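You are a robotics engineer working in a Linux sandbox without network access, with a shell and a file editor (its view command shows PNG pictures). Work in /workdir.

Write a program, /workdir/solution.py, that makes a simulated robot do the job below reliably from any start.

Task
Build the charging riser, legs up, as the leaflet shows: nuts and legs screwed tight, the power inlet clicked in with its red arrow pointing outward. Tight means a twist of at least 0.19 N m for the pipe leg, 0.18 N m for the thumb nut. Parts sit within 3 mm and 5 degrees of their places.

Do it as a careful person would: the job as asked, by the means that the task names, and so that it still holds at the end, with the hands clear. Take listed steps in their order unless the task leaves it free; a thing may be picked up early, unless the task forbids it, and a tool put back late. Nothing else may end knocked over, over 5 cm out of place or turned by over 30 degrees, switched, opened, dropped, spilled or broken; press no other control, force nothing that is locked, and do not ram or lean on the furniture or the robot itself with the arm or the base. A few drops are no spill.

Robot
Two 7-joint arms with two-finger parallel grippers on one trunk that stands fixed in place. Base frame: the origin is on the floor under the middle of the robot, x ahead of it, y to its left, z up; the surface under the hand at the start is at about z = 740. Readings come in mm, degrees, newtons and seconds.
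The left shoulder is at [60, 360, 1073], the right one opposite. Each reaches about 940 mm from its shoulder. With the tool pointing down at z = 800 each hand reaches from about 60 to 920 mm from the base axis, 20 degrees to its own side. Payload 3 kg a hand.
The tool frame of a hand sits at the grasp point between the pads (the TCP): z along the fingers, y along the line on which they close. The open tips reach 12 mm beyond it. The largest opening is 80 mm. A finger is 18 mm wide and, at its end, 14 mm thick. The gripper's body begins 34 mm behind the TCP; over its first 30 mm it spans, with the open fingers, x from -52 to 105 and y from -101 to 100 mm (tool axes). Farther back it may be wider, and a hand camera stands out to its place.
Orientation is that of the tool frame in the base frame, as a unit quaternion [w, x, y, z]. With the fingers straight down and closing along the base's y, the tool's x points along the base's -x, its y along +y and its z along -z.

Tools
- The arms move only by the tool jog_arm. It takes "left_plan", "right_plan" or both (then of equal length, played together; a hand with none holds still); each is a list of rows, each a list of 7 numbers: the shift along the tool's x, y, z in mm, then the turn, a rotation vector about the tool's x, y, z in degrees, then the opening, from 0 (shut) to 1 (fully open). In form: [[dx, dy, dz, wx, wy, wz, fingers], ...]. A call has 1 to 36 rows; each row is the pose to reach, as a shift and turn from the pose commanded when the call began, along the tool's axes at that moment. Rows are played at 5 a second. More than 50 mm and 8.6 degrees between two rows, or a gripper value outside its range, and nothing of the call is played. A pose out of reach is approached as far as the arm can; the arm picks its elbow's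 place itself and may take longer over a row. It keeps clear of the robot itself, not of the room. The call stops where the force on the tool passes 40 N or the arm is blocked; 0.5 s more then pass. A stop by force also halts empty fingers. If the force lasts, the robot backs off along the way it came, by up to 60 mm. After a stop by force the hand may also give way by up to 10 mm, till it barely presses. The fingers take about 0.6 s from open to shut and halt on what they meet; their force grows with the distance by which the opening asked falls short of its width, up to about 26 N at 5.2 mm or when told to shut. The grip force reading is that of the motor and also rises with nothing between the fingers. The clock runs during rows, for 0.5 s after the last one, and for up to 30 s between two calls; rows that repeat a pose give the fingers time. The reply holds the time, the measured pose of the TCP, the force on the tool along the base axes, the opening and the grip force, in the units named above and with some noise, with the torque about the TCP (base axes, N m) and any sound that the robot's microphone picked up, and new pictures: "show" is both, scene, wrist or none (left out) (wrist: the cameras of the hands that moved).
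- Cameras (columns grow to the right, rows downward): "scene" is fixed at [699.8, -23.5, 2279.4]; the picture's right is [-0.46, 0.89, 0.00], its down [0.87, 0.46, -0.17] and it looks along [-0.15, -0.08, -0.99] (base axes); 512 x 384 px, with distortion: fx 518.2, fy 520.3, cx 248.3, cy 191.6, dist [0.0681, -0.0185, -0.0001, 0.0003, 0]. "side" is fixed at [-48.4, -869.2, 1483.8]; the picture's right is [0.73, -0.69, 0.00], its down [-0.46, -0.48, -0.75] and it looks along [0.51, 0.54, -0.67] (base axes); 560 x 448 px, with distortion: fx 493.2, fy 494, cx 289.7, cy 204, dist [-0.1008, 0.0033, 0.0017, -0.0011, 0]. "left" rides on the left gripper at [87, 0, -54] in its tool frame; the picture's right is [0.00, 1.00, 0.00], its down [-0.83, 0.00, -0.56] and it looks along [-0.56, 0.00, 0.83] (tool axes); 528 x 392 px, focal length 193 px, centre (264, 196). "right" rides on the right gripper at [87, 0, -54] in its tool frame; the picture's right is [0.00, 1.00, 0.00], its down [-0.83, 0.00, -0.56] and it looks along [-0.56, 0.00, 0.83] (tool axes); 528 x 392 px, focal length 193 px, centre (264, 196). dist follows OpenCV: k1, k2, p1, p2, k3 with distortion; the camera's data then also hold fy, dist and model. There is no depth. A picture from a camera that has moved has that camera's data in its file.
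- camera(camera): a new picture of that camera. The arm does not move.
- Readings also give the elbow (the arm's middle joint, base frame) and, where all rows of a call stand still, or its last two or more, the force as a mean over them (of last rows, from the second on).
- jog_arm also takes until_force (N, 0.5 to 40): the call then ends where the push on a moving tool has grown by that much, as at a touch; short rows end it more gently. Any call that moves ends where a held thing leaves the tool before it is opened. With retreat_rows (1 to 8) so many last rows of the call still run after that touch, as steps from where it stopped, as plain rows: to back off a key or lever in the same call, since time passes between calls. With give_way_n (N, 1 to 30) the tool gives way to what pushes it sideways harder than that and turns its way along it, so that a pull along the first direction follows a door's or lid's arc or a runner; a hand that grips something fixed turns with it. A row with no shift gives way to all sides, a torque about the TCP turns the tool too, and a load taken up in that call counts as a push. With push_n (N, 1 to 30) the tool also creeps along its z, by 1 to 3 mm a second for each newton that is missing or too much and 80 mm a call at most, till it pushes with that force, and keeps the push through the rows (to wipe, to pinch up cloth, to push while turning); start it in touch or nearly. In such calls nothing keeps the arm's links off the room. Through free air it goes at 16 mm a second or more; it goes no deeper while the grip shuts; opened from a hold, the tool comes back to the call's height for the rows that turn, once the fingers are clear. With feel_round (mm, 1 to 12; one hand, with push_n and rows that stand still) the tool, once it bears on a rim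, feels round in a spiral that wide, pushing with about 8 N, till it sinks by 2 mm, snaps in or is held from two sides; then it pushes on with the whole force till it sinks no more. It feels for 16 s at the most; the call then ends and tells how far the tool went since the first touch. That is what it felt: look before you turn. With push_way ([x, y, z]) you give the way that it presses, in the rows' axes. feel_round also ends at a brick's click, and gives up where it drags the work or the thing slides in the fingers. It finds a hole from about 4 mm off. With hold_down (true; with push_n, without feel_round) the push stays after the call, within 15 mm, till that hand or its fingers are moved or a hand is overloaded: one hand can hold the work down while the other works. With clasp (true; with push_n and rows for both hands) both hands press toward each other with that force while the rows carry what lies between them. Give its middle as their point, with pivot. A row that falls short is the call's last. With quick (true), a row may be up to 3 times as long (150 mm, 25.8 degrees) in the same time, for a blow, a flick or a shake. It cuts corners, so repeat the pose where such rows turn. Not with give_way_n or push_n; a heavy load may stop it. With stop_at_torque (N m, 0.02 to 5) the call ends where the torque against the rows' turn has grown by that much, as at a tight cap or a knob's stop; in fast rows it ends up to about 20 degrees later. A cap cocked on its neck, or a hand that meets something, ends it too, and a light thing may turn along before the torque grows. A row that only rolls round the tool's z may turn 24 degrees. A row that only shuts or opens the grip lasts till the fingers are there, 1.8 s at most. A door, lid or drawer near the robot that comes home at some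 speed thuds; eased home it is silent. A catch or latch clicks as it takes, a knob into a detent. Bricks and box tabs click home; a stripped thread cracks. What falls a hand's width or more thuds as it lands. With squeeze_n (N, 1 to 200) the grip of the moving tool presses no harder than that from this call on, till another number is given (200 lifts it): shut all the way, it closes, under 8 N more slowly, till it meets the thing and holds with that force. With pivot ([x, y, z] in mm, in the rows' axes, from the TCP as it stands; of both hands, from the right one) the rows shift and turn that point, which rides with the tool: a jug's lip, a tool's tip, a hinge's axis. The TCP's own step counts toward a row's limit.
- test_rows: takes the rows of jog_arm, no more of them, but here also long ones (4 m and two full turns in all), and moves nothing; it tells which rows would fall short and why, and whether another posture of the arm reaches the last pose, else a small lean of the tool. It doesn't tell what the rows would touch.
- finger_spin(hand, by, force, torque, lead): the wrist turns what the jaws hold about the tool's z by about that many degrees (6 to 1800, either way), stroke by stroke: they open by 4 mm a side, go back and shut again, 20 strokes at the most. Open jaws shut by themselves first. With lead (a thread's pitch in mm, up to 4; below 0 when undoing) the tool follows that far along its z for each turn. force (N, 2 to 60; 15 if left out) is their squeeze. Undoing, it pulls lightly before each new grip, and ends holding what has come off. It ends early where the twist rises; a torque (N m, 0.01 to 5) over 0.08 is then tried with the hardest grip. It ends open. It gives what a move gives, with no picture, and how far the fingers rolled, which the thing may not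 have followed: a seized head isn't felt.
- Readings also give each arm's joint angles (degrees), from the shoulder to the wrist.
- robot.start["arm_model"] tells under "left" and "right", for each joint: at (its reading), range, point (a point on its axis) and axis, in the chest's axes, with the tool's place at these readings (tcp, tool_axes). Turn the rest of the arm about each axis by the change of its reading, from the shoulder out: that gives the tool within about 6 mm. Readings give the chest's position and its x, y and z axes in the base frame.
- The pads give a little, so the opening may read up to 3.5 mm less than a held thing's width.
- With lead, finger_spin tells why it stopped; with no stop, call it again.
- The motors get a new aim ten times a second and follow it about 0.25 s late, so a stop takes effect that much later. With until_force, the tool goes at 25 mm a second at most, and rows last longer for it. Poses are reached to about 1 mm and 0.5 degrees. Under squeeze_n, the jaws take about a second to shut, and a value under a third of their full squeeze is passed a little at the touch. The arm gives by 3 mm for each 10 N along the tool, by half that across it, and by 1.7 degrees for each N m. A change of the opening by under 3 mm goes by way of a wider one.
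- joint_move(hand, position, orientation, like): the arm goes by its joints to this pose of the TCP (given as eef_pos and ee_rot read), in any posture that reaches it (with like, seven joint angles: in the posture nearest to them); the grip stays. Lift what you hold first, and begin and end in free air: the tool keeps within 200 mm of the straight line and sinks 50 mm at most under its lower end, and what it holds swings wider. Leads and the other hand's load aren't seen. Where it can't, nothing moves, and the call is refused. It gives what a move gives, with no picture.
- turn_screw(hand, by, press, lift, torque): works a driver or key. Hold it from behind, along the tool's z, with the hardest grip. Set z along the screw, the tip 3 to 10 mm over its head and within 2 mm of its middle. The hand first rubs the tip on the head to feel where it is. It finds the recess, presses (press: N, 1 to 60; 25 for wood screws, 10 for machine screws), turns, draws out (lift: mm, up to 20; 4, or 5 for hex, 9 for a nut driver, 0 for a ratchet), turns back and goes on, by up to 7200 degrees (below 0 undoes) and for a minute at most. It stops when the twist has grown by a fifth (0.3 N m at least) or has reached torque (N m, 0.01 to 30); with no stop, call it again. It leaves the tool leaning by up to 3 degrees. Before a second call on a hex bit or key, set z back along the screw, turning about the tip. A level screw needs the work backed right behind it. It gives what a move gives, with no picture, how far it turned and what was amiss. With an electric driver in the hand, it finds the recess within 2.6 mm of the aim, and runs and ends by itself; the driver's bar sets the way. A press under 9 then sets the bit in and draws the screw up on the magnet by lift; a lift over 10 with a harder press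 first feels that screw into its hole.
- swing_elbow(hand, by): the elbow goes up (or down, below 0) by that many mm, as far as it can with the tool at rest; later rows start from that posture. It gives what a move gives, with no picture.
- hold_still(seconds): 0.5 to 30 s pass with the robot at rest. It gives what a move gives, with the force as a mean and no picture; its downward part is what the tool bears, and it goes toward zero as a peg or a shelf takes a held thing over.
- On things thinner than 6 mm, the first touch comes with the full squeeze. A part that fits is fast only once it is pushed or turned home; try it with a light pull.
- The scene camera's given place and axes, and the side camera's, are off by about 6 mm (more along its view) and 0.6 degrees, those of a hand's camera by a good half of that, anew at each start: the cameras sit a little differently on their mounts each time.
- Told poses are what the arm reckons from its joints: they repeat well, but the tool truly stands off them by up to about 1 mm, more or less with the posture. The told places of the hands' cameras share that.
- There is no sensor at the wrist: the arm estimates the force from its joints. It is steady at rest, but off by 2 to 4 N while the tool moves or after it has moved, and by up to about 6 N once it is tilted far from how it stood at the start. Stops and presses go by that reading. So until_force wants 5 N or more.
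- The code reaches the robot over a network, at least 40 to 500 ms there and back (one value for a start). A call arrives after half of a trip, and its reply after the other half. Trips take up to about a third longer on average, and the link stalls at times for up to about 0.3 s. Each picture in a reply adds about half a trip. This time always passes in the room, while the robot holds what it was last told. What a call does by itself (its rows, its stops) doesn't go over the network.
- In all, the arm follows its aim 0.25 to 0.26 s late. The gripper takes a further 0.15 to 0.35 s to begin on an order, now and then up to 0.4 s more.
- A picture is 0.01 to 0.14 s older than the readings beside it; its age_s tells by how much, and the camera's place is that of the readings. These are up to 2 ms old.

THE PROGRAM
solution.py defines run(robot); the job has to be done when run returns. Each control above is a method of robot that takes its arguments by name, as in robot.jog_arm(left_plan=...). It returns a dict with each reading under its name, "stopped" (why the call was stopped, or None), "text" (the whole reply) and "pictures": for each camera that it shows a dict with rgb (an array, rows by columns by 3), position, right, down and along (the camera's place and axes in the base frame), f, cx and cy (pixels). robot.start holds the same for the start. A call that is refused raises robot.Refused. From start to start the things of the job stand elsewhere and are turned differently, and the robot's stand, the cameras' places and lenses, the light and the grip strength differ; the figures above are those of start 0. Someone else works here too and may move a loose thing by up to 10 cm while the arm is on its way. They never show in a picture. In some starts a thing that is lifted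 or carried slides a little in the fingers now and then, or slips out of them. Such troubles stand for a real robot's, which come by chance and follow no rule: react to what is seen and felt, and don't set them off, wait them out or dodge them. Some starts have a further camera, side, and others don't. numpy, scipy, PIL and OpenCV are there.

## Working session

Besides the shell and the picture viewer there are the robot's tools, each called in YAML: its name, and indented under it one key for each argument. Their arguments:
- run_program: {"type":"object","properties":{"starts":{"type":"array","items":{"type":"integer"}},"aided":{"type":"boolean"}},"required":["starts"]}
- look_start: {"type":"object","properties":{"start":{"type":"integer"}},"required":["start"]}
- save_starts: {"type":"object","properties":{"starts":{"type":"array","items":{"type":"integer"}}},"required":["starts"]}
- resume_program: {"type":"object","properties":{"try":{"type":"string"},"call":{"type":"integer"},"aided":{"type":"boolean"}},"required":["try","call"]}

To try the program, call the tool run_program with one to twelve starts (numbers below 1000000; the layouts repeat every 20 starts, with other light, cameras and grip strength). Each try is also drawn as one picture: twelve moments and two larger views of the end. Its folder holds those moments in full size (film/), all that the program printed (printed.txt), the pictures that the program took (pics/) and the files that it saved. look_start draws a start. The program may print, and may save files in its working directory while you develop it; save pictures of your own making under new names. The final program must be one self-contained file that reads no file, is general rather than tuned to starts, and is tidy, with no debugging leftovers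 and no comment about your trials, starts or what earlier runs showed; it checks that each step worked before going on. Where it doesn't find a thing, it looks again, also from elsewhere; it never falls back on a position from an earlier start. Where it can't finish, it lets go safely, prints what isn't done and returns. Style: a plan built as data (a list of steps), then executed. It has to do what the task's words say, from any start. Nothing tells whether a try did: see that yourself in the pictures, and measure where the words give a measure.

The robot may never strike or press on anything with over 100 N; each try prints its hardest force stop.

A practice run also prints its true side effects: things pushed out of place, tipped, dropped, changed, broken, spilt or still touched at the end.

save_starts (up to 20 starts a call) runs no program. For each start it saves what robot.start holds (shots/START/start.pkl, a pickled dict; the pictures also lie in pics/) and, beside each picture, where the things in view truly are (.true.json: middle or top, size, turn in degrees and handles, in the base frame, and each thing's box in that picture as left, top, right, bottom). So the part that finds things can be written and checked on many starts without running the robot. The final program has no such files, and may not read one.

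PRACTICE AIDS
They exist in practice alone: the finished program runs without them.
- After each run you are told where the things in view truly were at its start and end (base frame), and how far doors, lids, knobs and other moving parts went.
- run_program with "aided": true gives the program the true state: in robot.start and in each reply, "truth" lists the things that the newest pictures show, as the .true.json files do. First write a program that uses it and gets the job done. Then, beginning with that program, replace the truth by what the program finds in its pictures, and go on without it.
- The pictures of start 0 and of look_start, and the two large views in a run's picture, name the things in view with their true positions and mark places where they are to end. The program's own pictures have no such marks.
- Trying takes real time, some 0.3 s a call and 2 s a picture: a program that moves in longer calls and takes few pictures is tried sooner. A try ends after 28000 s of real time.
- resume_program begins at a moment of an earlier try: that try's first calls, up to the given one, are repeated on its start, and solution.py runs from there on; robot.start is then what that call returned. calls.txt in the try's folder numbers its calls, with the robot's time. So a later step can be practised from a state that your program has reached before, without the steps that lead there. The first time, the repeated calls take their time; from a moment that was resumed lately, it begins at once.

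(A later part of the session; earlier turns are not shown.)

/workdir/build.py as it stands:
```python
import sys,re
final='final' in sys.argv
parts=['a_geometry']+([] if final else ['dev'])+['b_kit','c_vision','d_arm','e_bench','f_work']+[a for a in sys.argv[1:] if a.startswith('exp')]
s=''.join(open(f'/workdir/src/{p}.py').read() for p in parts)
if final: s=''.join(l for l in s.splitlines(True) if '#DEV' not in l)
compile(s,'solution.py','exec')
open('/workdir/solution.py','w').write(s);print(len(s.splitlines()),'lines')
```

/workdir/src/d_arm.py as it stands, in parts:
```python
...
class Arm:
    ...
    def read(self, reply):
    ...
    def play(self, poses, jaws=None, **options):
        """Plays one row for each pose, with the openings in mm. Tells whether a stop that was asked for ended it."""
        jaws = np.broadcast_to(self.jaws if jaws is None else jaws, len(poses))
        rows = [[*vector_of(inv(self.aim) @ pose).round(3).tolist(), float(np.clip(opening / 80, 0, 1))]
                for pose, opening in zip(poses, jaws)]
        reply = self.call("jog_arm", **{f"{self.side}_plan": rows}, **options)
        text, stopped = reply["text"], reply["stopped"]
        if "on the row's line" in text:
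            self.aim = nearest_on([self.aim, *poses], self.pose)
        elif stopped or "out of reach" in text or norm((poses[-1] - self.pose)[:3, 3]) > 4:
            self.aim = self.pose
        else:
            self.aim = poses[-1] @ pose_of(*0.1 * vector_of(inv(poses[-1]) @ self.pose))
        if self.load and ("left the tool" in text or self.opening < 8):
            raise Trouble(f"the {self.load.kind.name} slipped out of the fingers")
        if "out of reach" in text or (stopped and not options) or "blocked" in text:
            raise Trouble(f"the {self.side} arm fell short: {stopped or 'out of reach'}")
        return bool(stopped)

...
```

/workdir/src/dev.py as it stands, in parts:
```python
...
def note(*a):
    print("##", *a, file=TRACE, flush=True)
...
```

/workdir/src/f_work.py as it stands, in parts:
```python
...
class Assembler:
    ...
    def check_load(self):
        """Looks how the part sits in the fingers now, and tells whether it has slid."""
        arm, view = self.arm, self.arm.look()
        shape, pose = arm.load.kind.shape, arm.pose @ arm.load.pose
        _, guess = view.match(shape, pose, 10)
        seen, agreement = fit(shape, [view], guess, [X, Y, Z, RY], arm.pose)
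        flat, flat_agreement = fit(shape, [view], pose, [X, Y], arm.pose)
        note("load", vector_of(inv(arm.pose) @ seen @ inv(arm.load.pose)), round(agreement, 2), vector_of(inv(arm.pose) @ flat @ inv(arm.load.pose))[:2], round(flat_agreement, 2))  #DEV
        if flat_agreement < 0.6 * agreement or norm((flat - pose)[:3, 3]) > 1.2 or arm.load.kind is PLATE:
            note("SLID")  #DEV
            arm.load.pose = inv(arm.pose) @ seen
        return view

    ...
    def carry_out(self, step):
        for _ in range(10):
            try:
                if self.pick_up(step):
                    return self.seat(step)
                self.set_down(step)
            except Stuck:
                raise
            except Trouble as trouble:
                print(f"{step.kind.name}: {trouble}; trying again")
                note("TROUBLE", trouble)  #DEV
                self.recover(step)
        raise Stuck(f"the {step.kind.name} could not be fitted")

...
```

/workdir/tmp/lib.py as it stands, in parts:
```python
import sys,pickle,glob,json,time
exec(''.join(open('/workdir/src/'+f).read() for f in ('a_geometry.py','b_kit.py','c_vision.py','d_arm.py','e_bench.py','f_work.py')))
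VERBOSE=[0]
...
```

run_program:
  starts: [39,21,23,35,27,25,26,28,29,31]
  aided: true

```text
start 39: the program ran to its end; ended at 687 s after 531 calls; force stops 7, the hardest at 40 N; side effects: none; picture: runs/011_start39/film.png
truly, at the start (base frame, mm): leg flange middle [486.0, 37.0, 750.0], turned -101.0 degrees; foot glide middle [856.0, 199.0, 754.0], turned -155.0 degrees; leg flange middle [468.0, -66.0, 750.0], turned -102.0 degrees; foot glide middle [538.0, 139.0, 754.0], turned 99.0 degrees; leg flange middle [447.0, -211.0, 750.0], turned -103.0 degrees; foot glide middle [624.0, 137.0, 754.0], turned 120.0 degrees; leg flange middle [428.0, -382.0, 750.0], turned 49.0 degrees; foot glide middle [853.0, 311.0, 754.0], turned -140.0 degrees; charging coil unit middle [803.0, -393.0, 747.0], turned -97.0 degrees; foam pad middle [404.0, -573.0, 744.0], turned 110.0 degrees; charging coil unit middle [532.0, -554.0, 747.0], turned -2.0 degrees; foam pad middle [651.0, -622.0, 744.0], turned 30.0 degrees; cover plate middle [610.0, -435.0, 754.0], turned -6.0 degrees; pipe leg middle [529.0, 278.0, 817.0], turned -96.0 degrees; pipe leg middle [606.0, 270.0, 817.0], turned -96.0 degrees; pipe leg middle [684.0, 262.0, 817.0], turned -96.0 degrees
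truly, at the end (base frame, mm): leg flange middle [486.0, 37.0, 750.0], turned -101.0 degrees; foot glide middle [856.0, 199.0, 754.0], turned -155.0 degrees; leg flange middle [468.0, -66.0, 750.0], turned -102.0 degrees; foot glide middle [538.0, 139.0, 754.0], turned 99.0 degrees; leg flange middle [447.0, -211.0, 750.0], turned -103.0 degrees; foot glide middle [624.0, 137.0, 754.0], turned 120.0 degrees; leg flange middle [428.0, -382.0, 750.0], turned 49.0 degrees; foot glide middle [853.0, 311.0, 754.0], turned -140.0 degrees; charging coil unit middle [806.0, -389.0, 747.0], turned -95.0 degrees; foam pad middle [404.0, -573.0, 744.0], turned 110.0 degrees; charging coil unit middle [532.0, -554.0, 747.0], turned -2.0 degrees; foam pad middle [651.0, -622.0, 744.0], turned 30.0 degrees; cover plate middle [610.0, -435.0, 754.0], turned -6.0 degrees; pipe leg middle [529.0, 278.0, 817.0], turned -96.0 degrees; pipe leg middle [606.0, 270.0, 817.0], turned -96.0 degrees; pipe leg middle [684.0, 262.0, 817.0], turned -96.0 degrees
coil unit: the coil unit does not go into its seat; trying again
coil unit: the coil unit is no longer where it was; trying again
coil unit: the coil unit does not go into its seat; trying again
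coil unit: the coil unit is no longer where it was; trying again
coil unit: the coil unit does not go into its seat; trying again
coil unit: the coil unit is no longer where it was; trying again
coil unit: the coil unit does not go into its seat; trying again
coil unit: the coil unit is no longer where it was; trying again
coil unit: the coil unit does not go into its seat; trying again
Stopped: the right arm fell short: stopped in row 1 (right hand): the force on the tool passed its limit at 40 N (the readings are from after the stop); the commanded pose is now the measured one. Not fitted: coil unit, coil unit, foam pad, foam pad, power inlet, cover plate, thumb nut, thumb nut, flange, flange, flange, flange, pipe leg, pipe leg, pipe leg, pipe leg, foot glide, foot glide, foot glide, foot glide.

start 21: the program ran to its end; ended at 730 s after 534 calls; force stops 3, the hardest at 40 N; side effects: none; picture: runs/011_start21/film.png
truly, at the start (base frame, mm): leg flange middle [391.0, 197.0, 750.0], turned 179.0 degrees; foot glide middle [718.0, 248.0, 754.0], turned -63.0 degrees; leg flange middle [369.0, -12.0, 750.0], turned -100.0 degrees; foot glide middle [502.0, 410.0, 754.0], turned 71.0 degrees; leg flange middle [341.0, -121.0, 750.0], turned 20.0 degrees; foot glide middle [365.0, 311.0, 754.0], turned 150.0 degrees; leg flange middle [342.0, -223.0, 750.0], turned -92.0 degrees; foot glide middle [433.0, 421.0, 754.0], turned -69.0 degrees; charging coil unit middle [424.0, -576.0, 747.0], turned -38.0 degrees; foam pad middle [714.0, -513.0, 744.0], turned 127.0 degrees; charging coil unit middle [339.0, -363.0, 747.0], turned 32.0 degrees; foam pad middle [534.0, -468.0, 744.0], turned -32.0 degrees; cover plate middle [510.0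, -385.0, 754.0], turned -6.0 degrees; pipe leg middle [429.0, 328.0, 817.0], turned -96.0 degrees; pipe leg middle [506.0, 319.0, 817.0], turned -96.0 degrees; pipe leg middle [584.0, 311.0, 817.0], turned -96.0 degrees
truly, at the end (base frame, mm): leg flange middle [391.0, 197.0, 750.0], turned 179.0 degrees; foot glide middle [718.0, 248.0, 754.0], turned -63.0 degrees; leg flange middle [369.0, -12.0, 750.0], turned -100.0 degrees; foot glide middle [502.0, 410.0, 754.0], turned 71.0 degrees; leg flange middle [341.0, -121.0, 750.0], turned 20.0 degrees; foot glide middle [365.0, 311.0, 754.0], turned 150.0 degrees; leg flange middle [342.0, -223.0, 750.0], turned -92.0 degrees; foot glide middle [433.0, 421.0, 754.0], turned -69.0 degrees; charging coil unit middle [423.0, -578.0, 747.0], turned -37.0 degrees; foam pad middle [714.0, -513.0, 744.0], turned 127.0 degrees; charging coil unit middle [339.0, -363.0, 747.0], turned 32.0 degrees; foam pad middle [534.0, -468.0, 744.0], turned -32.0 degrees; cover plate middle [510.0, -385.0, 754.0], turned -6.0 degrees; pipe leg middle [429.0, 328.0, 817.0], turned -96.0 degrees; pipe leg middle [506.0, 319.0, 817.0], turned -96.0 degrees; pipe leg middle [584.0, 311.0, 817.0], turned -96.0 degrees
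coil unit: the coil unit does not go into its seat; trying again
coil unit: the coil unit is no longer where it was; trying again
coil unit: the coil unit does not go into its seat; trying again
coil unit: the coil unit is no longer where it was; trying again
coil unit: the coil unit does not go into its seat; trying again
coil unit: the coil unit is no longer where it was; trying again
coil unit: the coil unit does not go into its seat; trying again
coil unit: the coil unit is no longer where it was; trying again
coil unit: the coil unit does not go into its seat; trying again
coil unit: the coil unit is no longer where it was; trying again
Stopped: the coil unit could not be fitted. Not fitted: coil unit, coil unit, foam pad, foam pad, power inlet, cover plate, thumb nut, thumb nut, flange, flange, flange, flange, pipe leg, pipe leg, pipe leg, pipe leg, foot glide, foot glide, foot glide, foot glide.

start 23: the program ran to its end; ended at 771 s after 534 calls; force stops 1, the hardest at 40 N; side effects: none; picture: runs/011_start23/film.png
truly, at the start (base frame, mm): leg flange middle [381.0, 84.0, 750.0], turned -89.0 degrees; foot glide middle [657.0, 376.0, 754.0], turned -132.0 degrees; leg flange middle [376.0, -11.0, 750.0], turned -96.0 degrees; foot glide middle [780.0, 232.0, 754.0], turned -124.0 degrees; leg flange middle [333.0, -136.0, 750.0], turned -120.0 degrees; foot glide middle [435.0, 201.0, 754.0], turned -138.0 degrees; leg flange middle [348.0, -253.0, 750.0], turned -1.0 degrees; foot glide middle [410.0, 407.0, 754.0], turned 106.0 degrees; charging coil unit middle [410.0, -533.0, 747.0], turned -86.0 degrees; foam pad middle [708.0, -385.0, 744.0], turned -177.0 degrees; charging coil unit middle [314.0, -408.0,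 747.0], turned 80.0 degrees; foam pad middle [556.0, -495.0, 744.0], turned 89.0 degrees; cover plate middle [510.0, -385.0, 754.0], turned -6.0 degrees; pipe leg middle [428.0, 328.0, 817.0], turned -96.0 degrees; pipe leg middle [506.0, 320.0, 817.0], turned -96.0 degrees; pipe leg middle [584.0, 312.0, 817.0], turned -96.0 degrees
truly, at the end (base frame, mm): leg flange middle [381.0, 84.0, 750.0], turned -89.0 degrees; foot glide middle [657.0, 376.0, 754.0], turned -132.0 degrees; leg flange middle [376.0, -11.0, 750.0], turned -96.0 degrees; foot glide middle [780.0, 232.0, 754.0], turned -124.0 degrees; leg flange middle [333.0, -136.0, 750.0], turned -120.0 degrees; foot glide middle [435.0, 201.0, 754.0], turned -138.0 degrees; leg flange middle [348.0, -253.0, 750.0], turned -1.0 degrees; foot glide middle [410.0, 407.0, 754.0], turned 106.0 degrees; charging coil unit middle [389.0, -615.0, 747.0], turned -87.0 degrees; foam pad middle [708.0, -385.0, 744.0], turned -177.0 degrees; charging coil unit middle [314.0, -408.0, 747.0], turned 80.0 degrees; foam pad middle [556.0, -495.0, 744.0], turned 89.0 degrees; cover plate middle [510.0, -385.0, 754.0], turned -6.0 degrees; pipe leg middle [428.0, 328.0, 817.0], turned -96.0 degrees; pipe leg middle [506.0, 320.0, 817.0], turned -96.0 degrees; pipe leg middle [584.0, 312.0, 817.0], turned -96.0 degrees
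coil unit: the coil unit does not go into its seat; trying again
coil unit: the coil unit is no longer where it was; trying again
coil unit: the coil unit does not go into its seat; trying again
coil unit: the coil unit is no longer where it was; trying again
coil unit: the coil unit does not go into its seat; trying again
coil unit: the coil unit is no longer where it was; trying again
coil unit: the coil unit does not go into its seat; trying again
coil unit: the coil unit is no longer where it was; trying again
coil unit: the coil unit does not go into its seat; trying again
coil unit: the coil unit is no longer where it was; trying again
Stopped: the coil unit could not be fitted. Not fitted: coil unit, coil unit, foam pad, foam pad, power inlet, cover plate, thumb nut, thumb nut, flange, flange, flange, flange, pipe leg, pipe leg, pipe leg, pipe leg, foot glide, foot glide, foot glide, foot glide.

start 35: the program ran to its end; ended at 731 s after 536 calls; force stops 0; side effects: none; picture: runs/011_start35/film.png
truly, at the start (base frame, mm): leg flange middle [370.0, 160.0, 750.0], turned -101.0 degrees; foot glide middle [643.0, 416.0, 754.0], turned -139.0 degrees; leg flange middle [376.0, 39.0, 750.0], turned -96.0 degrees; foot glide middle [765.0, 205.0, 754.0], turned -33.0 degrees; leg flange middle [325.0, -76.0, 750.0], turned -2.0 degrees; foot glide middle [744.0, 407.0, 754.0], turned -6.0 degrees; leg flange middle [315.0, -260.0, 750.0], turned -81.0 degrees; foot glide middle [380.0, 243.0, 754.0], turned -178.0 degrees; charging coil unit middle [459.0, -482.0, 747.0], turned -28.0 degrees; foam pad middle [630.0, -327.0, 744.0], turned 25.0 degrees; charging coil unit middle [323.0, -446.0, 747.0], turned -31.0 degrees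; foam pad middle [563.0, -480.0, 744.0], turned -133.0 degrees; cover plate middle [510.0, -335.0, 754.0], turned -6.0 degrees; pipe leg middle [428.0, 378.0, 817.0], turned -96.0 degrees; pipe leg middle [506.0, 370.0, 817.0], turned -96.0 degrees; pipe leg middle [584.0, 362.0, 817.0], turned -96.0 degrees
truly, at the end (base frame, mm): leg flange middle [370.0, 160.0, 750.0], turned -101.0 degrees; foot glide middle [643.0, 416.0, 754.0], turned -139.0 degrees; leg flange middle [376.0, 39.0, 750.0], turned -96.0 degrees; foot glide middle [765.0, 205.0, 754.0], turned -33.0 degrees; leg flange middle [325.0, -76.0, 750.0], turned -2.0 degrees; foot glide middle [744.0, 407.0, 754.0], turned -6.0 degrees; leg flange middle [315.0, -260.0, 750.0], turned -81.0 degrees; foot glide middle [380.0, 243.0, 754.0], turned -178.0 degrees; charging coil unit middle [456.0, -476.0, 747.0], turned -28.0 degrees; foam pad middle [630.0, -327.0, 744.0], turned 25.0 degrees; charging coil unit middle [323.0, -446.0, 747.0], turned -31.0 degrees; foam pad middle [563.0, -480.0, 744.0], turned -133.0 degrees; cover plate middle [510.0, -335.0, 754.0], turned -6.0 degrees; pipe leg middle [428.0, 378.0, 817.0], turned -96.0 degrees; pipe leg middle [506.0, 370.0, 817.0], turned -96.0 degrees; pipe leg middle [584.0, 362.0, 817.0], turned -96.0 degrees
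coil unit: the coil unit does not go into its seat; trying again
coil unit: the coil unit is no longer where it was; trying again
coil unit: the coil unit does not go into its seat; trying again
coil unit: the coil unit is no longer where it was; trying again
coil unit: the coil unit does not go into its seat; trying again
coil unit: the coil unit is no longer where it was; trying again
coil unit: the coil unit does not go into its seat; trying again
coil unit: the coil unit is no longer where it was; trying again
coil unit: the coil unit does not go into its seat; trying again
coil unit: the coil unit is no longer where it was; trying again
Stopped: the coil unit could not be fitted. Not fitted: coil unit, coil unit, foam pad, foam pad, power inlet, cover plate, thumb nut, thumb nut, flange, flange, flange, flange, pipe leg, pipe leg, pipe leg, pipe leg, foot glide, foot glide, foot glide, foot glide.

start 27: the program ran to its end; ended at 708 s after 534 calls; force stops 7, the hardest at 40 N; side effects: none; picture: runs/011_start27/film.png
truly, at the start (base frame, mm): leg flange middle [378.0, 161.0, 750.0], turned 0.0 degrees; foot glide middle [646.0, 121.0, 754.0], turned 157.0 degrees; leg flange middle [363.0, -28.0, 750.0], turned -102.0 degrees; foot glide middle [534.0, 364.0, 754.0], turned 139.0 degrees; leg flange middle [332.0, -161.0, 750.0], turned 25.0 degrees; foot glide middle [579.0, 203.0, 759.0], turned -98.0 degrees; leg flange middle [317.0, -296.0, 750.0], turned -164.0 degrees; foot glide middle [831.0, 207.0, 754.0], turned -157.0 degrees; charging coil unit middle [354.0, -412.0, 747.0], turned -117.0 degrees; foam pad middle [726.0, -486.0, 744.0], turned 18.0 degrees; charging coil unit middle [359.0, -646.0, 747.0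], turned -110.0 degrees; foam pad middle [491.0, -601.0, 744.0], turned 152.0 degrees; cover plate middle [510.0, -435.0, 754.0], turned -6.0 degrees; pipe leg middle [429.0, 278.0, 817.0], turned -96.0 degrees; pipe leg middle [506.0, 270.0, 817.0], turned -96.0 degrees; pipe leg middle [584.0, 262.0, 817.0], turned -96.0 degrees
truly, at the end (base frame, mm): leg flange middle [378.0, 161.0, 750.0], turned 0.0 degrees; foot glide middle [646.0, 121.0, 754.0], turned 157.0 degrees; leg flange middle [363.0, -28.0, 750.0], turned -102.0 degrees; foot glide middle [534.0, 364.0, 754.0], turned 139.0 degrees; leg flange middle [332.0, -161.0, 750.0], turned 25.0 degrees; foot glide middle [579.0, 203.0, 759.0], turned -98.0 degrees; leg flange middle [317.0, -296.0, 750.0], turned -164.0 degrees; foot glide middle [831.0, 207.0, 754.0], turned -157.0 degrees; charging coil unit middle [354.0, -412.0, 747.0], turned -117.0 degrees; foam pad middle [726.0, -486.0, 744.0], turned 18.0 degrees; charging coil unit middle [361.0, -645.0, 747.0], turned -109.0 degrees; foam pad middle [491.0, -601.0, 744.0], turned 152.0 degrees; cover plate middle [510.0, -435.0, 754.0], turned -6.0 degrees; pipe leg middle [429.0, 278.0, 817.0], turned -96.0 degrees; pipe leg middle [506.0, 270.0, 817.0], turned -96.0 degrees; pipe leg middle [584.0, 262.0, 817.0], turned -96.0 degrees
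coil unit: the coil unit does not go into its seat; trying again
coil unit: the coil unit is no longer where it was; trying again
coil unit: the coil unit does not go into its seat; trying again
coil unit: the coil unit is no longer where it was; trying again
coil unit: the coil unit does not go into its seat; trying again
coil unit: the coil unit is no longer where it was; trying again
coil unit: the coil unit does not go into its seat; trying again
coil unit: the coil unit is no longer where it was; trying again
coil unit: the coil unit does not go into its seat; trying again
coil unit: the coil unit is no longer where it was; trying again
Stopped: the coil unit could not be fitted. Not fitted: coil unit, coil unit, foam pad, foam pad, power inlet, cover plate, thumb nut, thumb nut, flange, flange, flange, flange, pipe leg, pipe leg, pipe leg, pipe leg, foot glide, foot glide, foot glide, foot glide.

start 25: the program ran to its end; ended at 1371 s after 882 calls; force stops 0; side effects: none; picture: runs/011_start25/film.png
truly, at the start (base frame, mm): leg flange middle [431.0, 155.0, 750.0], turned -100.0 degrees; foot glide middle [551.0, 231.0, 754.0], turned -82.0 degrees; leg flange middle [412.0, 53.0, 750.0], turned -97.0 degrees; foot glide middle [412.0, 331.0, 754.0], turned -151.0 degrees; leg flange middle [399.0, -52.0, 750.0], turned 166.0 degrees; foot glide middle [633.0, 506.0, 754.0], turned -93.0 degrees; leg flange middle [391.0, -230.0, 750.0], turned -97.0 degrees; foot glide middle [714.0, 453.0, 754.0], turned 38.0 degrees; charging coil unit middle [361.0, -381.0, 747.0], turned 28.0 degrees; foam pad middle [732.0, -347.0, 744.0], turned 94.0 degrees; charging coil unit middle [779.0, -439.0, 747.0], turned 46.0 degrees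; foam pad middle [446.0, -393.0, 744.0], turned 150.0 degrees; cover plate middle [560.0, -335.0, 754.0], turned -6.0 degrees; pipe leg middle [478.0, 378.0, 817.0], turned -96.0 degrees; pipe leg middle [556.0, 370.0, 817.0], turned -96.0 degrees; pipe leg middle [634.0, 362.0, 817.0], turned -96.0 degrees
truly, at the end (base frame, mm): leg flange middle [431.0, 155.0, 750.0], turned -100.0 degrees; foot glide middle [551.0, 231.0, 754.0], turned -82.0 degrees; leg flange middle [412.0, 53.0, 750.0], turned -97.0 degrees; foot glide middle [412.0, 331.0, 754.0], turned -151.0 degrees; leg flange middle [399.0, -52.0, 750.0], turned 166.0 degrees; foot glide middle [633.0, 506.0, 754.0], turned -93.0 degrees; leg flange middle [391.0, -230.0, 750.0], turned -97.0 degrees; foot glide middle [714.0, 453.0, 754.0], turned 38.0 degrees; charging coil unit middle [361.0, -381.0, 747.0], turned 28.0 degrees; foam pad middle [732.0, -347.0, 744.0], turned 94.0 degrees; charging coil unit middle [789.0, -445.0, 747.0], turned 45.0 degrees; foam pad middle [446.0, -393.0, 744.0], turned 150.0 degrees; cover plate middle [560.0, -335.0, 754.0], turned -6.0 degrees; pipe leg middle [478.0, 378.0, 817.0], turned -96.0 degrees; pipe leg middle [556.0, 370.0, 817.0], turned -96.0 degrees; pipe leg middle [634.0, 362.0, 817.0], turned -96.0 degrees
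coil unit: the coil unit does not go into its seat; trying again
coil unit: the coil unit does not go into its seat; trying again
coil unit: the coil unit does not go into its seat; trying again
coil unit: the coil unit is no longer where it was; trying again
coil unit: the coil unit does not go into its seat; trying again
coil unit: the coil unit does not go into its seat; trying again
coil unit: the coil unit does not go into its seat; trying again
coil unit: the coil unit does not go into its seat; trying again
coil unit: the coil unit does not go into its seat; trying again
coil unit: the coil unit does not go into its seat; trying again
Stopped: the coil unit could not be fitted. Not fitted: coil unit, coil unit, foam pad, foam pad, power inlet, cover plate, thumb nut, thumb nut, flange, flange, flange, flange, pipe leg, pipe leg, pipe leg, pipe leg, foot glide, foot glide, foot glide, foot glide.

start 26: the program ran to its end; ended at 659 s after 385 calls; force stops 0; side effects: none; picture: runs/011_start26/film.png
truly, at the start (base frame, mm): leg flange middle [377.0, 154.0, 750.0], turned -108.0 degrees; foot glide middle [421.0, 248.0, 754.0], turned 177.0 degrees; leg flange middle [374.0, 50.0, 750.0], turned -94.0 degrees; foot glide middle [641.0, 235.0, 754.0], turned -30.0 degrees; leg flange middle [357.0, -66.0, 750.0], turned -101.0 degrees; foot glide middle [361.0, 276.0, 754.0], turned -9.0 degrees; leg flange middle [323.0, -188.0, 750.0], turned 110.0 degrees; foot glide middle [484.0, 250.0, 754.0], turned 105.0 degrees; charging coil unit middle [349.0, -286.0, 747.0], turned 153.0 degrees; foam pad middle [396.0, -531.0, 744.0], turned -152.0 degrees; charging coil unit middle [326.0, -393.0, 747.0], turned -87.0 degrees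; foam pad middle [637.0, -485.0, 744.0], turned 78.0 degrees; cover plate middle [510.0, -335.0, 754.0], turned -6.0 degrees; pipe leg middle [429.0, 378.0, 817.0], turned -96.0 degrees; pipe leg middle [506.0, 369.0, 817.0], turned -96.0 degrees; pipe leg middle [584.0, 361.0, 817.0], turned -96.0 degrees
truly, at the end (base frame, mm): leg flange middle [377.0, 154.0, 750.0], turned -108.0 degrees; foot glide middle [421.0, 248.0, 754.0], turned 177.0 degrees; leg flange middle [374.0, 50.0, 750.0], turned -94.0 degrees; foot glide middle [641.0, 235.0, 754.0], turned -30.0 degrees; leg flange middle [357.0, -66.0, 750.0], turned -101.0 degrees; foot glide middle [361.0, 276.0, 754.0], turned -9.0 degrees; leg flange middle [323.0, -188.0, 750.0], turned 110.0 degrees; foot glide middle [484.0, 250.0, 754.0], turned 105.0 degrees; charging coil unit middle [349.0, -286.0, 747.0], turned 153.0 degrees; foam pad middle [396.0, -531.0, 744.0], turned -152.0 degrees; charging coil unit middle [327.0, -392.0, 747.0], turned -86.0 degrees; foam pad middle [637.0, -485.0, 744.0], turned 78.0 degrees; cover plate middle [510.0, -335.0, 754.0], turned -6.0 degrees; pipe leg middle [429.0, 378.0, 817.0], turned -96.0 degrees; pipe leg middle [506.0, 369.0, 817.0], turned -96.0 degrees; pipe leg middle [584.0, 361.0, 817.0], turned -96.0 degrees
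coil unit: the coil unit does not go into its seat; trying again
coil unit: the coil unit is no longer where it was; trying again
coil unit: the coil unit is no longer where it was; trying again
coil unit: the coil unit does not go into its seat; trying again
coil unit: the coil unit is no longer where it was; trying again
coil unit: the coil unit is no longer where it was; trying again
coil unit: the coil unit does not go into its seat; trying again
coil unit: the coil unit is no longer where it was; trying again
Stopped: the coil unit could not be fitted. Not fitted: coil unit, coil unit, foam pad, foam pad, power inlet, cover plate, thumb nut, thumb nut, flange, flange, flange, flange, pipe leg, pipe leg, pipe leg, pipe leg, foot glide, foot glide, foot glide, foot glide.

start 28: the program ran to its end; ended at 765 s after 536 calls; force stops 0; side effects: none; picture: runs/011_start28/film.png
truly, at the start (base frame, mm): leg flange middle [432.0, 223.0, 750.0], turned -91.0 degrees; foot glide middle [560.0, 289.0, 754.0], turned -164.0 degrees; leg flange middle [417.0, 74.0, 750.0], turned -86.0 degrees; foot glide middle [395.0, 303.0, 754.0], turned 31.0 degrees; leg flange middle [414.0, -20.0, 750.0], turned -96.0 degrees; foot glide middle [479.0, 295.0, 754.0], turned -116.0 degrees; leg flange middle [399.0, -147.0, 750.0], turned -94.0 degrees; foot glide middle [589.0, 556.0, 754.0], turned -50.0 degrees; charging coil unit middle [557.0, -378.0, 747.0], turned -157.0 degrees; foam pad middle [410.0, -464.0, 744.0], turned 92.0 degrees; charging coil unit middle [374.0, -250.0, 747.0], turned 44.0 degrees; foam pad middle [463.0, -376.0, 744.0], turned -114.0 degrees; cover plate middle [560.0, -285.0, 754.0], turned -6.0 degrees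; pipe leg middle [478.0, 428.0, 817.0], turned -96.0 degrees; pipe leg middle [556.0, 420.0, 817.0], turned -96.0 degrees; pipe leg middle [634.0, 412.0, 817.0], turned -96.0 degrees
truly, at the end (base frame, mm): leg flange middle [432.0, 223.0, 750.0], turned -91.0 degrees; foot glide middle [560.0, 289.0, 754.0], turned -164.0 degrees; leg flange middle [417.0, 74.0, 750.0], turned -86.0 degrees; foot glide middle [395.0, 303.0, 754.0], turned 31.0 degrees; leg flange middle [414.0, -20.0, 750.0], turned -96.0 degrees; foot glide middle [479.0, 295.0, 754.0], turned -116.0 degrees; leg flange middle [399.0, -147.0, 750.0], turned -94.0 degrees; foot glide middle [589.0, 556.0, 754.0], turned -50.0 degrees; charging coil unit middle [557.0, -463.0, 747.0], turned -158.0 degrees; foam pad middle [410.0, -464.0, 744.0], turned 92.0 degrees; charging coil unit middle [374.0, -250.0, 747.0], turned 44.0 degrees; foam pad middle [463.0, -376.0, 744.0], turned -114.0 degrees; cover plate middle [560.0, -285.0, 754.0], turned -6.0 degrees; pipe leg middle [478.0, 428.0, 817.0], turned -96.0 degrees; pipe leg middle [556.0, 420.0, 817.0], turned -96.0 degrees; pipe leg middle [634.0, 412.0, 817.0], turned -96.0 degrees
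coil unit: the coil unit does not go into its seat; trying again
coil unit: the coil unit is no longer where it was; trying again
coil unit: the coil unit does not go into its seat; trying again
coil unit: the coil unit is no longer where it was; trying again
coil unit: the coil unit does not go into its seat; trying again
coil unit: the coil unit is no longer where it was; trying again
coil unit: the coil unit does not go into its seat; trying again
coil unit: the coil unit is no longer where it was; trying again
coil unit: the coil unit does not go into its seat; trying again
coil unit: the coil unit is no longer where it was; trying again
Stopped: the coil unit could not be fitted. Not fitted: coil unit, coil unit, foam pad, foam pad, power inlet, cover plate, thumb nut, thumb nut, flange, flange, flange, flange, pipe leg, pipe leg, pipe leg, pipe leg, foot glide, foot glide, foot glide, foot glide.

start 29: the program ran to its end; ended at 231 s after 146 calls; force stops 0; side effects: none; picture: runs/011_start29/film.png
truly, at the start (base frame, mm): leg flange middle [375.0, 198.0, 750.0], turned -99.0 degrees; foot glide middle [634.0, 281.0, 754.0], turned 112.0 degrees; leg flange middle [359.0, 79.0, 750.0], turned -97.0 degrees; foot glide middle [686.0, 482.0, 754.0], turned 47.0 degrees; leg flange middle [363.0, -26.0, 750.0], turned -95.0 degrees; foot glide middle [784.0, 364.0, 754.0], turned -132.0 degrees; leg flange middle [335.0, -135.0, 750.0], turned -96.0 degrees; foot glide middle [555.0, 496.0, 754.0], turned -123.0 degrees; charging coil unit middle [335.0, -473.0, 747.0], turned 126.0 degrees; foam pad middle [581.0, -407.0, 744.0], turned 114.0 degrees; charging coil unit middle [314.0, -384.0, 747.0], turned 25.0 degrees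; foam pad middle [350.0, -236.0, 744.0], turned 65.0 degrees; cover plate middle [510.0, -285.0, 754.0], turned -6.0 degrees; pipe leg middle [428.0, 428.0, 817.0], turned -96.0 degrees; pipe leg middle [506.0, 420.0, 817.0], turned -96.0 degrees; pipe leg middle [584.0, 412.0, 817.0], turned -96.0 degrees
truly, at the end (base frame, mm): leg flange middle [375.0, 198.0, 750.0], turned -99.0 degrees; foot glide middle [634.0, 281.0, 754.0], turned 112.0 degrees; leg flange middle [359.0, 79.0, 750.0], turned -97.0 degrees; foot glide middle [686.0, 482.0, 754.0], turned 47.0 degrees; leg flange middle [363.0, -26.0, 750.0], turned -95.0 degrees; foot glide middle [784.0, 364.0, 754.0], turned -132.0 degrees; leg flange middle [335.0, -135.0, 750.0], turned -96.0 degrees; foot glide middle [555.0, 496.0, 754.0], turned -123.0 degrees; charging coil unit middle [336.0, -474.0, 747.0], turned 126.0 degrees; foam pad middle [581.0, -407.0, 744.0], turned 114.0 degrees; charging coil unit middle [314.0, -384.0, 747.0], turned 25.0 degrees; foam pad middle [350.0, -236.0, 744.0], turned 65.0 degrees; cover plate middle [510.0, -285.0, 754.0], turned -6.0 degrees; pipe leg middle [428.0, 428.0, 817.0], turned -96.0 degrees; pipe leg middle [506.0, 420.0, 817.0], turned -96.0 degrees; pipe leg middle [584.0, 412.0, 817.0], turned -96.0 degrees
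coil unit: the coil unit is no longer where it was; trying again
coil unit: the coil unit is no longer where it was; trying again
coil unit: the coil unit is no longer where it was; trying again
coil unit: the coil unit is no longer where it was; trying again
coil unit: the coil unit is no longer where it was; trying again
Stopped: the coil unit could not be fitted. Not fitted: coil unit, coil unit, foam pad, foam pad, power inlet, cover plate, thumb nut, thumb nut, flange, flange, flange, flange, pipe leg, pipe leg, pipe leg, pipe leg, foot glide, foot glide, foot glide, foot glide.

start 31: the program ran to its end; ended at 692 s after 534 calls; force stops 22, the hardest at 40 N; side effects: none; picture: runs/011_start31/film.png
truly, at the start (base frame, mm): leg flange middle [398.0, 105.0, 750.0], turned -112.0 degrees; foot glide middle [783.0, 151.0, 754.0], turned 58.0 degrees; leg flange middle [367.0, -67.0, 750.0], turned -95.0 degrees; foot glide middle [656.0, 131.0, 754.0], turned 170.0 degrees; leg flange middle [357.0, -175.0, 750.0], turned -95.0 degrees; foot glide middle [659.0, 359.0, 754.0], turned -96.0 degrees; leg flange middle [344.0, -281.0, 750.0], turned -110.0 degrees; foot glide middle [780.0, 247.0, 754.0], turned -7.0 degrees; charging coil unit middle [326.0, -412.0, 747.0], turned 16.0 degrees; foam pad middle [665.0, -528.0, 744.0], turned 170.0 degrees; charging coil unit middle [372.0, -535.0, 747.0], turned -99.0 degrees; foam pad middle [596.0, -668.0, 744.0], turned 37.0 degrees; cover plate middle [510.0, -435.0, 754.0], turned -6.0 degrees; pipe leg middle [429.0, 278.0, 817.0], turned -96.0 degrees; pipe leg middle [506.0, 270.0, 817.0], turned -96.0 degrees; pipe leg middle [584.0, 262.0, 817.0], turned -96.0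 degrees
truly, at the end (base frame, mm): leg flange middle [398.0, 105.0, 750.0], turned -112.0 degrees; foot glide middle [783.0, 151.0, 754.0], turned 58.0 degrees; leg flange middle [367.0, -67.0, 750.0], turned -95.0 degrees; foot glide middle [656.0, 131.0, 754.0], turned 170.0 degrees; leg flange middle [357.0, -175.0, 750.0], turned -95.0 degrees; foot glide middle [659.0, 359.0, 754.0], turned -96.0 degrees; leg flange middle [344.0, -281.0, 750.0], turned -110.0 degrees; foot glide middle [780.0, 247.0, 754.0], turned -7.0 degrees; charging coil unit middle [326.0, -412.0, 747.0], turned 16.0 degrees; foam pad middle [665.0, -528.0, 744.0], turned 170.0 degrees; charging coil unit middle [371.0, -537.0, 747.0], turned -98.0 degrees; foam pad middle [596.0, -668.0, 744.0], turned 37.0 degrees; cover plate middle [510.0, -435.0, 754.0], turned -6.0 degrees; pipe leg middle [429.0, 278.0, 817.0], turned -96.0 degrees; pipe leg middle [506.0, 270.0, 817.0], turned -96.0 degrees; pipe leg middle [584.0, 262.0, 817.0], turned -96.0 degrees
coil unit: the coil unit does not go into its seat; trying again
coil unit: the coil unit is no longer where it was; trying again
coil unit: the coil unit does not go into its seat; trying again
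coil unit: the coil unit is no longer where it was; trying again
coil unit: the coil unit does not go into its seat; trying again
coil unit: the coil unit is no longer where it was; trying again
coil unit: the coil unit does not go into its seat; trying again
coil unit: the coil unit is no longer where it was; trying again
coil unit: the coil unit does not go into its seat; trying again
coil unit: the coil unit is no longer where it was; trying again
Stopped: the coil unit could not be fitted. Not fitted: coil unit, coil unit, foam pad, foam pad, power inlet, cover plate, thumb nut, thumb nut, flange, flange, flange, flange, pipe leg, pipe leg, pipe leg, pipe leg, foot glide, foot glide, foot glide, foot glide.
```

```bash
cd /workdir; awk '/STEP 0/{f=1} f' runs/011_start39/trace.txt | cut -c1-190 | sed 's/ j [-0-9 ]*/ /' > /tmp/x; sed -n '10,24p' /tmp/x; grep -n -A22 -m1 TROUBLE /tmp/x; grep -B3 -m2 "limit" /tmp/x; tail -8 /tmp/x
```

```text
41 72.2 r jog n=1 802.5 -393.7 783.4 y83.1 t0.3 F -1 -1 0 tw0.02 o80.0 
42 74.8 r jog n=10 until=8 803.0 -393.6 758.6 y83.1 t0.3 F -2 0 1 tw0.07 o80.0 
43 76.7 r jog n=1 802.9 -393.6 758.5 y83.1 t0.3 F -2 0 1 tw0.05 o49.2 
44 view 20 pick_up
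## gripped [ 0.41 -0.51 -0.04  0.32 -0.02  0.18] 0.41
45 78.0 r jog n=3 802.5 -394.1 788.4 y83.1 t0.2 F -1 -1 0 tw0.05 o80.0 
46 81.0 r jog n=12 622.6 -163.7 804.5 y84.2 t0.0 F -2 -1 -1 tw0.00 o80.0 
47 view 21 check_load
## load [-2.5   7.43 -0.93 -0.   -0.37 -0.  ] 0.48 [ 0.88 -0.36] 0.13
## SLID
## board [ 0.2  -0.05 -0.13  0.    0.    0.16] 0.99
48 82.6 r jog n=4 630.2 -167.1 791.1 y84.2 t0.5 F -1 -2 0 tw-0.05 o80.0 
49 84.3 r jog n=13 until=8 630.8 -167.0 784.0 y84.2 t0.5 F -1 -1 1 tw-0.05 o80.0 stopped in row 6 (right hand): TOUCH; 
## touch gap 19.6 rest 0 entry 23 [0 0 0]
50 85.3 r jog n=2 629.9 -167.0 789.5 y84.6 t0.5 F -2 -1 -1 tw-0.06 o80.0 
122:## TROUBLE the coil unit does not go into its seat
123-122 169.3 r jog n=1 636.3 -171.8 789.4 y84.2 t1.5 F -3 -1 -1 tw0.02 o80.0 
124-123 170.9 r jog n=5 636.1 -172.0 829.1 y84.2 t1.5 F -1 -1 -2 tw0.00 o80.0 
125-## set down [ 780.   -412.    741.04    0.      0.     40.  ]
126-124 174.0 r jog n=11 784.9 -423.5 773.5 y40.5 t1.4 F 0 -1 0 tw0.09 o80.0 
127-125 view 23 check_load
128-## load [12.01 -3.12  0.96 -0.    0.39  0.  ] 0.15 [-0.53 -0.56] 0.0
129-## SLID
130-126 174.9 r jog n=1 791.3 -413.8 765.1 y40.5 t1.4 F -1 -1 -1 tw0.12 o80.0 
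131-127 176.5 r jog n=5 until=8 791.9 -413.4 753.3 y40.5 t1.4 F -1 -1 0 tw0.02 o80.0 
132-128 177.3 r jog n=1 791.8 -413.3 753.4 y40.5 t1.4 F -1 -1 0 tw0.01 o80.0 
133-129 178.7 r jog n=4 791.9 -413.4 807.9 y40.5 t1.4 F -2 -1 -2 tw0.11 o80.0 
134-## grasp coil unit right [ 780.   -412.    758.54    0.     -0.     40.  ] 67.8 True 5.1
135-130 180.6 r jog n=5 780.2 -412.0 868.5 y40.0 t0.3 F 0 -1 -2 tw0.00 o68.0 
136-131 view 24 look_at
137-## look coil unit 110 [10.52 -7.2   0.    0.   -0.   -0.  ] 0.0
138-## TROUBLE the coil unit is no longer where it was
139-132 182.9 r jog n=1 780.3 -412.1 867.7 y40.0 t0.3 F -1 -1 -1 tw0.05 o80.0 
140-133 184.3 r jog n=4 780.8 -412.0 908.4 y40.0 t0.3 F -1 -1 0 tw0.07 o80.0 
141-134 185.7 r jog n=4 780.5 -412.5 930.8 y40.0 t0.3 F -1 -1 0 tw0.07 o80.0 
142-135 view 25 look_from
143-## grasp coil unit right [ 802.71 -393.26  758.54    0.     -0.     83.1 ] 67.8 True 5.3
144-136 189.7 r jog n=10 802.8 -393.6 868.4 y83.0 t0.1 F -2 -2 -1 tw0.09 o68.0 
## touch gap 18.8 rest 0 entry 23 [-1.1  0.   0. ]
184 248.8 r jog n=2 612.9 -168.0 790.3 y84.4 t1.1 F -2 -2 -2 tw0.03 o80.0 
185 249.7 r jog n=2 613.5 -168.8 790.1 y84.4 t1.1 F -2 -1 -1 tw0.06 o80.0 
186 251.1 r jog n=12 until=8 613.4 -168.3 783.5 y84.4 t1.1 F -1 -1 0 tw-0.05 o80.0 stopped in row 5 (right hand): the force on the tool passed its limit at 40 N (t
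--
## touch gap 19.1 rest 0 entry 23 [-0.5  1.   0. ]
280 369.9 r jog n=2 608.9 -168.3 790.1 y83.4 t0.9 F -1 -1 -1 tw0.09 o80.0 
281 370.8 r jog n=2 608.3 -169.3 790.0 y83.4 t0.9 F -1 -1 -1 tw0.03 o80.0 
282 372.2 r jog n=12 until=8 607.8 -169.2 783.8 y83.4 t0.8 F -2 -1 0 tw-0.01 o80.0 stopped in row 4 (right hand): the force on the tool passed its limit at 40 N (t
526 view 56 check_load
## load [ 15.64  -0.65 -10.67  -0.    17.    -0.  ] 0.23 [0.11 0.07] 0.14
## SLID
527 679.3 r jog n=3 793.6 -381.7 757.2 y20.2 t10.9 F -1 -1 -1 tw-0.07 o80.0 
528 680.5 r jog n=5 until=8 793.6 -382.1 754.1 y20.2 t10.9 F 0 -1 -1 tw0.16 o80.0 stopped in row 4 (right hand): the force on the tool passed its limit at 40 N (the
529 681.3 r jog n=1 793.6 -382.1 754.1 y20.2 t10.9 F 0 -1 -1 tw0.14 o80.0 
530 682.7 r jog n=4 794.2 -382.0 808.6 y20.2 t10.9 F -2 -1 -1 tw0.02 o80.0 
531 686.9 r jog n=18 400.1 -588.5 1050.0 y-0.2 t0.1 F 0 0 -1 tw-0.02 o80.0 
```

```bash
cd /workdir && cat > tmp/ed.py <<'EOF'
def sub(path, old, new, count=1):
    path='/workdir/src/'+path
    s=open(path).read()
    assert old in s, (path, old[:60])
    open(path,'w').write(s.replace(old,new,count))
def between(path, first, last, new):
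    path='/workdir/src/'+path
    s=open(path).read()
    i=s.index(first); j=s.index(last,i+1)
    open(path,'w').write(s[:i]+new+s[j:])
G,K,V,A,B,W='a_geometry.py','b_kit.py','c_vision.py','d_arm.py','e_bench.py','f_work.py'
EOF
cd tmp && python - <<'EOF'
from ed import *
sub(A,'''        text, stopped = reply["text"], reply["stopped"]
''','''        text, stopped, self.jaws = reply["text"], reply["stopped"], jaws[-1]
''')
sub(W,'''        if flat_agreement < 0.6 * agreement or''','''        if max(agreement, flat_agreement) < 0.4:
            note("UNCLEAR")  #DEV
        elif flat_agreement < 0.6 * agreement or''')
sub(W,"for _ in range(10):","for _ in range(7):")
EOF
cd .. && python build.py
```

```text
1250 lines
```

run_program:
  starts: [39,35]
  aided: true

```text
start 39: the program ran to its end; ended at 967 s after 683 calls; force stops 0; side effects: none; picture: runs/012_start39/film.png
truly, at the start (base frame, mm): leg flange middle [486.0, 37.0, 750.0], turned -101.0 degrees; foot glide middle [856.0, 199.0, 754.0], turned -155.0 degrees; leg flange middle [468.0, -66.0, 750.0], turned -102.0 degrees; foot glide middle [538.0, 139.0, 754.0], turned 99.0 degrees; leg flange middle [447.0, -211.0, 750.0], turned -103.0 degrees; foot glide middle [624.0, 137.0, 754.0], turned 120.0 degrees; leg flange middle [428.0, -382.0, 750.0], turned 49.0 degrees; foot glide middle [853.0, 311.0, 754.0], turned -140.0 degrees; charging coil unit middle [803.0, -393.0, 747.0], turned -97.0 degrees; foam pad middle [404.0, -573.0, 744.0], turned 110.0 degrees; charging coil unit middle [532.0, -554.0, 747.0], turned -2.0 degrees; foam pad middle [651.0, -622.0, 744.0], turned 30.0 degrees; cover plate middle [610.0, -435.0, 754.0], turned -6.0 degrees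; pipe leg middle [529.0, 278.0, 817.0], turned -96.0 degrees; pipe leg middle [606.0, 270.0, 817.0], turned -96.0 degrees; pipe leg middle [684.0, 262.0, 817.0], turned -96.0 degrees
truly, at the end (base frame, mm): leg flange middle [517.0, 35.0, 766.0], turned -112.0 degrees; foot glide middle [856.0, 199.0, 754.0], turned -155.0 degrees; leg flange middle [695.0, 21.0, 781.0], turned -109.0 degrees; foot glide middle [538.0, 139.0, 754.0], turned 99.0 degrees; leg flange middle [661.0, -297.0, 781.0], turned -111.0 degrees; foot glide middle [624.0, 137.0, 754.0], turned 120.0 degrees; leg flange middle [558.0, -286.0, 781.0], turned 63.0 degrees; foot glide middle [853.0, 311.0, 754.0], turned -140.0 degrees; charging coil unit middle [622.0, -164.0, 754.0], turned -96.0 degrees; foam pad middle [622.0, -164.0, 766.0], turned 174.0 degrees; charging coil unit middle [630.0, -98.0, 754.0], turned -6.0 degrees; foam pad middle [630.0, -98.0, 766.0], turned 84.0 degrees; cover plate middle [627.0, -131.0, 773.0], turned 84.0 degrees; pipe leg middle [529.0, 278.0, 817.0], turned -96.0 degrees; pipe leg middle [606.0, 270.0, 817.0], turned -96.0 degrees; pipe leg middle [684.0, 262.0, 817.0], turned -96.0 degrees
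power inlet: the power inlet is no longer where it was; trying again
thumb nut: the thumb nut does not go into its seat; trying again
thumb nut: the thumb nut does not go into its seat; trying again
thumb nut: the thumb nut does not go into its seat; trying again
thumb nut: the thumb nut does not go into its seat; trying again
flange: the flange slipped out of the fingers; trying again
Stopped: the flange slipped out of the fingers. Not fitted: flange, pipe leg, pipe leg, pipe leg, pipe leg, foot glide, foot glide, foot glide, foot glide.
The hands could not be withdrawn: the flange slipped out of the fingers.

start 35: the program ran to its end; ended at 1019 s after 702 calls; force stops 0; side effects: none; picture: runs/012_start35/film.png
truly, at the start (base frame, mm): leg flange middle [370.0, 160.0, 750.0], turned -101.0 degrees; foot glide middle [643.0, 416.0, 754.0], turned -139.0 degrees; leg flange middle [376.0, 39.0, 750.0], turned -96.0 degrees; foot glide middle [765.0, 205.0, 754.0], turned -33.0 degrees; leg flange middle [325.0, -76.0, 750.0], turned -2.0 degrees; foot glide middle [744.0, 407.0, 754.0], turned -6.0 degrees; leg flange middle [315.0, -260.0, 750.0], turned -81.0 degrees; foot glide middle [380.0, 243.0, 754.0], turned -178.0 degrees; charging coil unit middle [459.0, -482.0, 747.0], turned -28.0 degrees; foam pad middle [630.0, -327.0, 744.0], turned 25.0 degrees; charging coil unit middle [323.0, -446.0, 747.0], turned -31.0 degrees; foam pad middle [563.0, -480.0, 744.0], turned -133.0 degrees; cover plate middle [510.0, -335.0, 754.0], turned -6.0 degrees; pipe leg middle [428.0, 378.0, 817.0], turned -96.0 degrees; pipe leg middle [506.0, 370.0, 817.0], turned -96.0 degrees; pipe leg middle [584.0, 362.0, 817.0], turned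 -96.0 degrees
truly, at the end (base frame, mm): leg flange middle [370.0, 160.0, 750.0], turned -101.0 degrees; foot glide middle [643.0, 416.0, 754.0], turned -139.0 degrees; leg flange middle [376.0, 39.0, 750.0], turned -96.0 degrees; foot glide middle [765.0, 205.0, 754.0], turned -33.0 degrees; leg flange middle [325.0, -76.0, 750.0], turned -2.0 degrees; foot glide middle [744.0, 407.0, 754.0], turned -6.0 degrees; leg flange middle [315.0, -260.0, 750.0], turned -81.0 degrees; foot glide middle [380.0, 243.0, 754.0], turned -178.0 degrees; charging coil unit middle [519.0, -61.0, 754.0], turned -8.0 degrees; charging coil unit middle [528.0, 5.0, 754.0], turned 82.0 degrees; foam pad middle [519.0, -60.0, 766.0], turned -98.0 degrees; cover plate middle [523.0, -27.0, 773.0], turned 83.0 degrees; pipe leg middle [428.0, 378.0, 817.0], turned -96.0 degrees; pipe leg middle [506.0, 370.0, 817.0], turned -96.0 degrees; pipe leg middle [584.0, 362.0, 817.0], turned -96.0 degrees; pipe leg middle [661.0, 353.0, 817.0], turned -96.0 degrees
thumb nut: the thumb nut does not go into its seat; trying again
thumb nut: the thumb nut does not go into its seat; trying again
thumb nut: the thumb nut does not go into its seat; trying again
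thumb nut: the thumb nut does not go into its seat; trying again
thumb nut: the thumb nut does not come tight; trying again
Stopped: the thumb nut slipped out of the fingers. Not fitted: thumb nut, flange, flange, flange, flange, pipe leg, pipe leg, pipe leg, pipe leg, foot glide, foot glide, foot glide, foot glide.
The hands could not be withdrawn: the thumb nut slipped out of the fingers.
```

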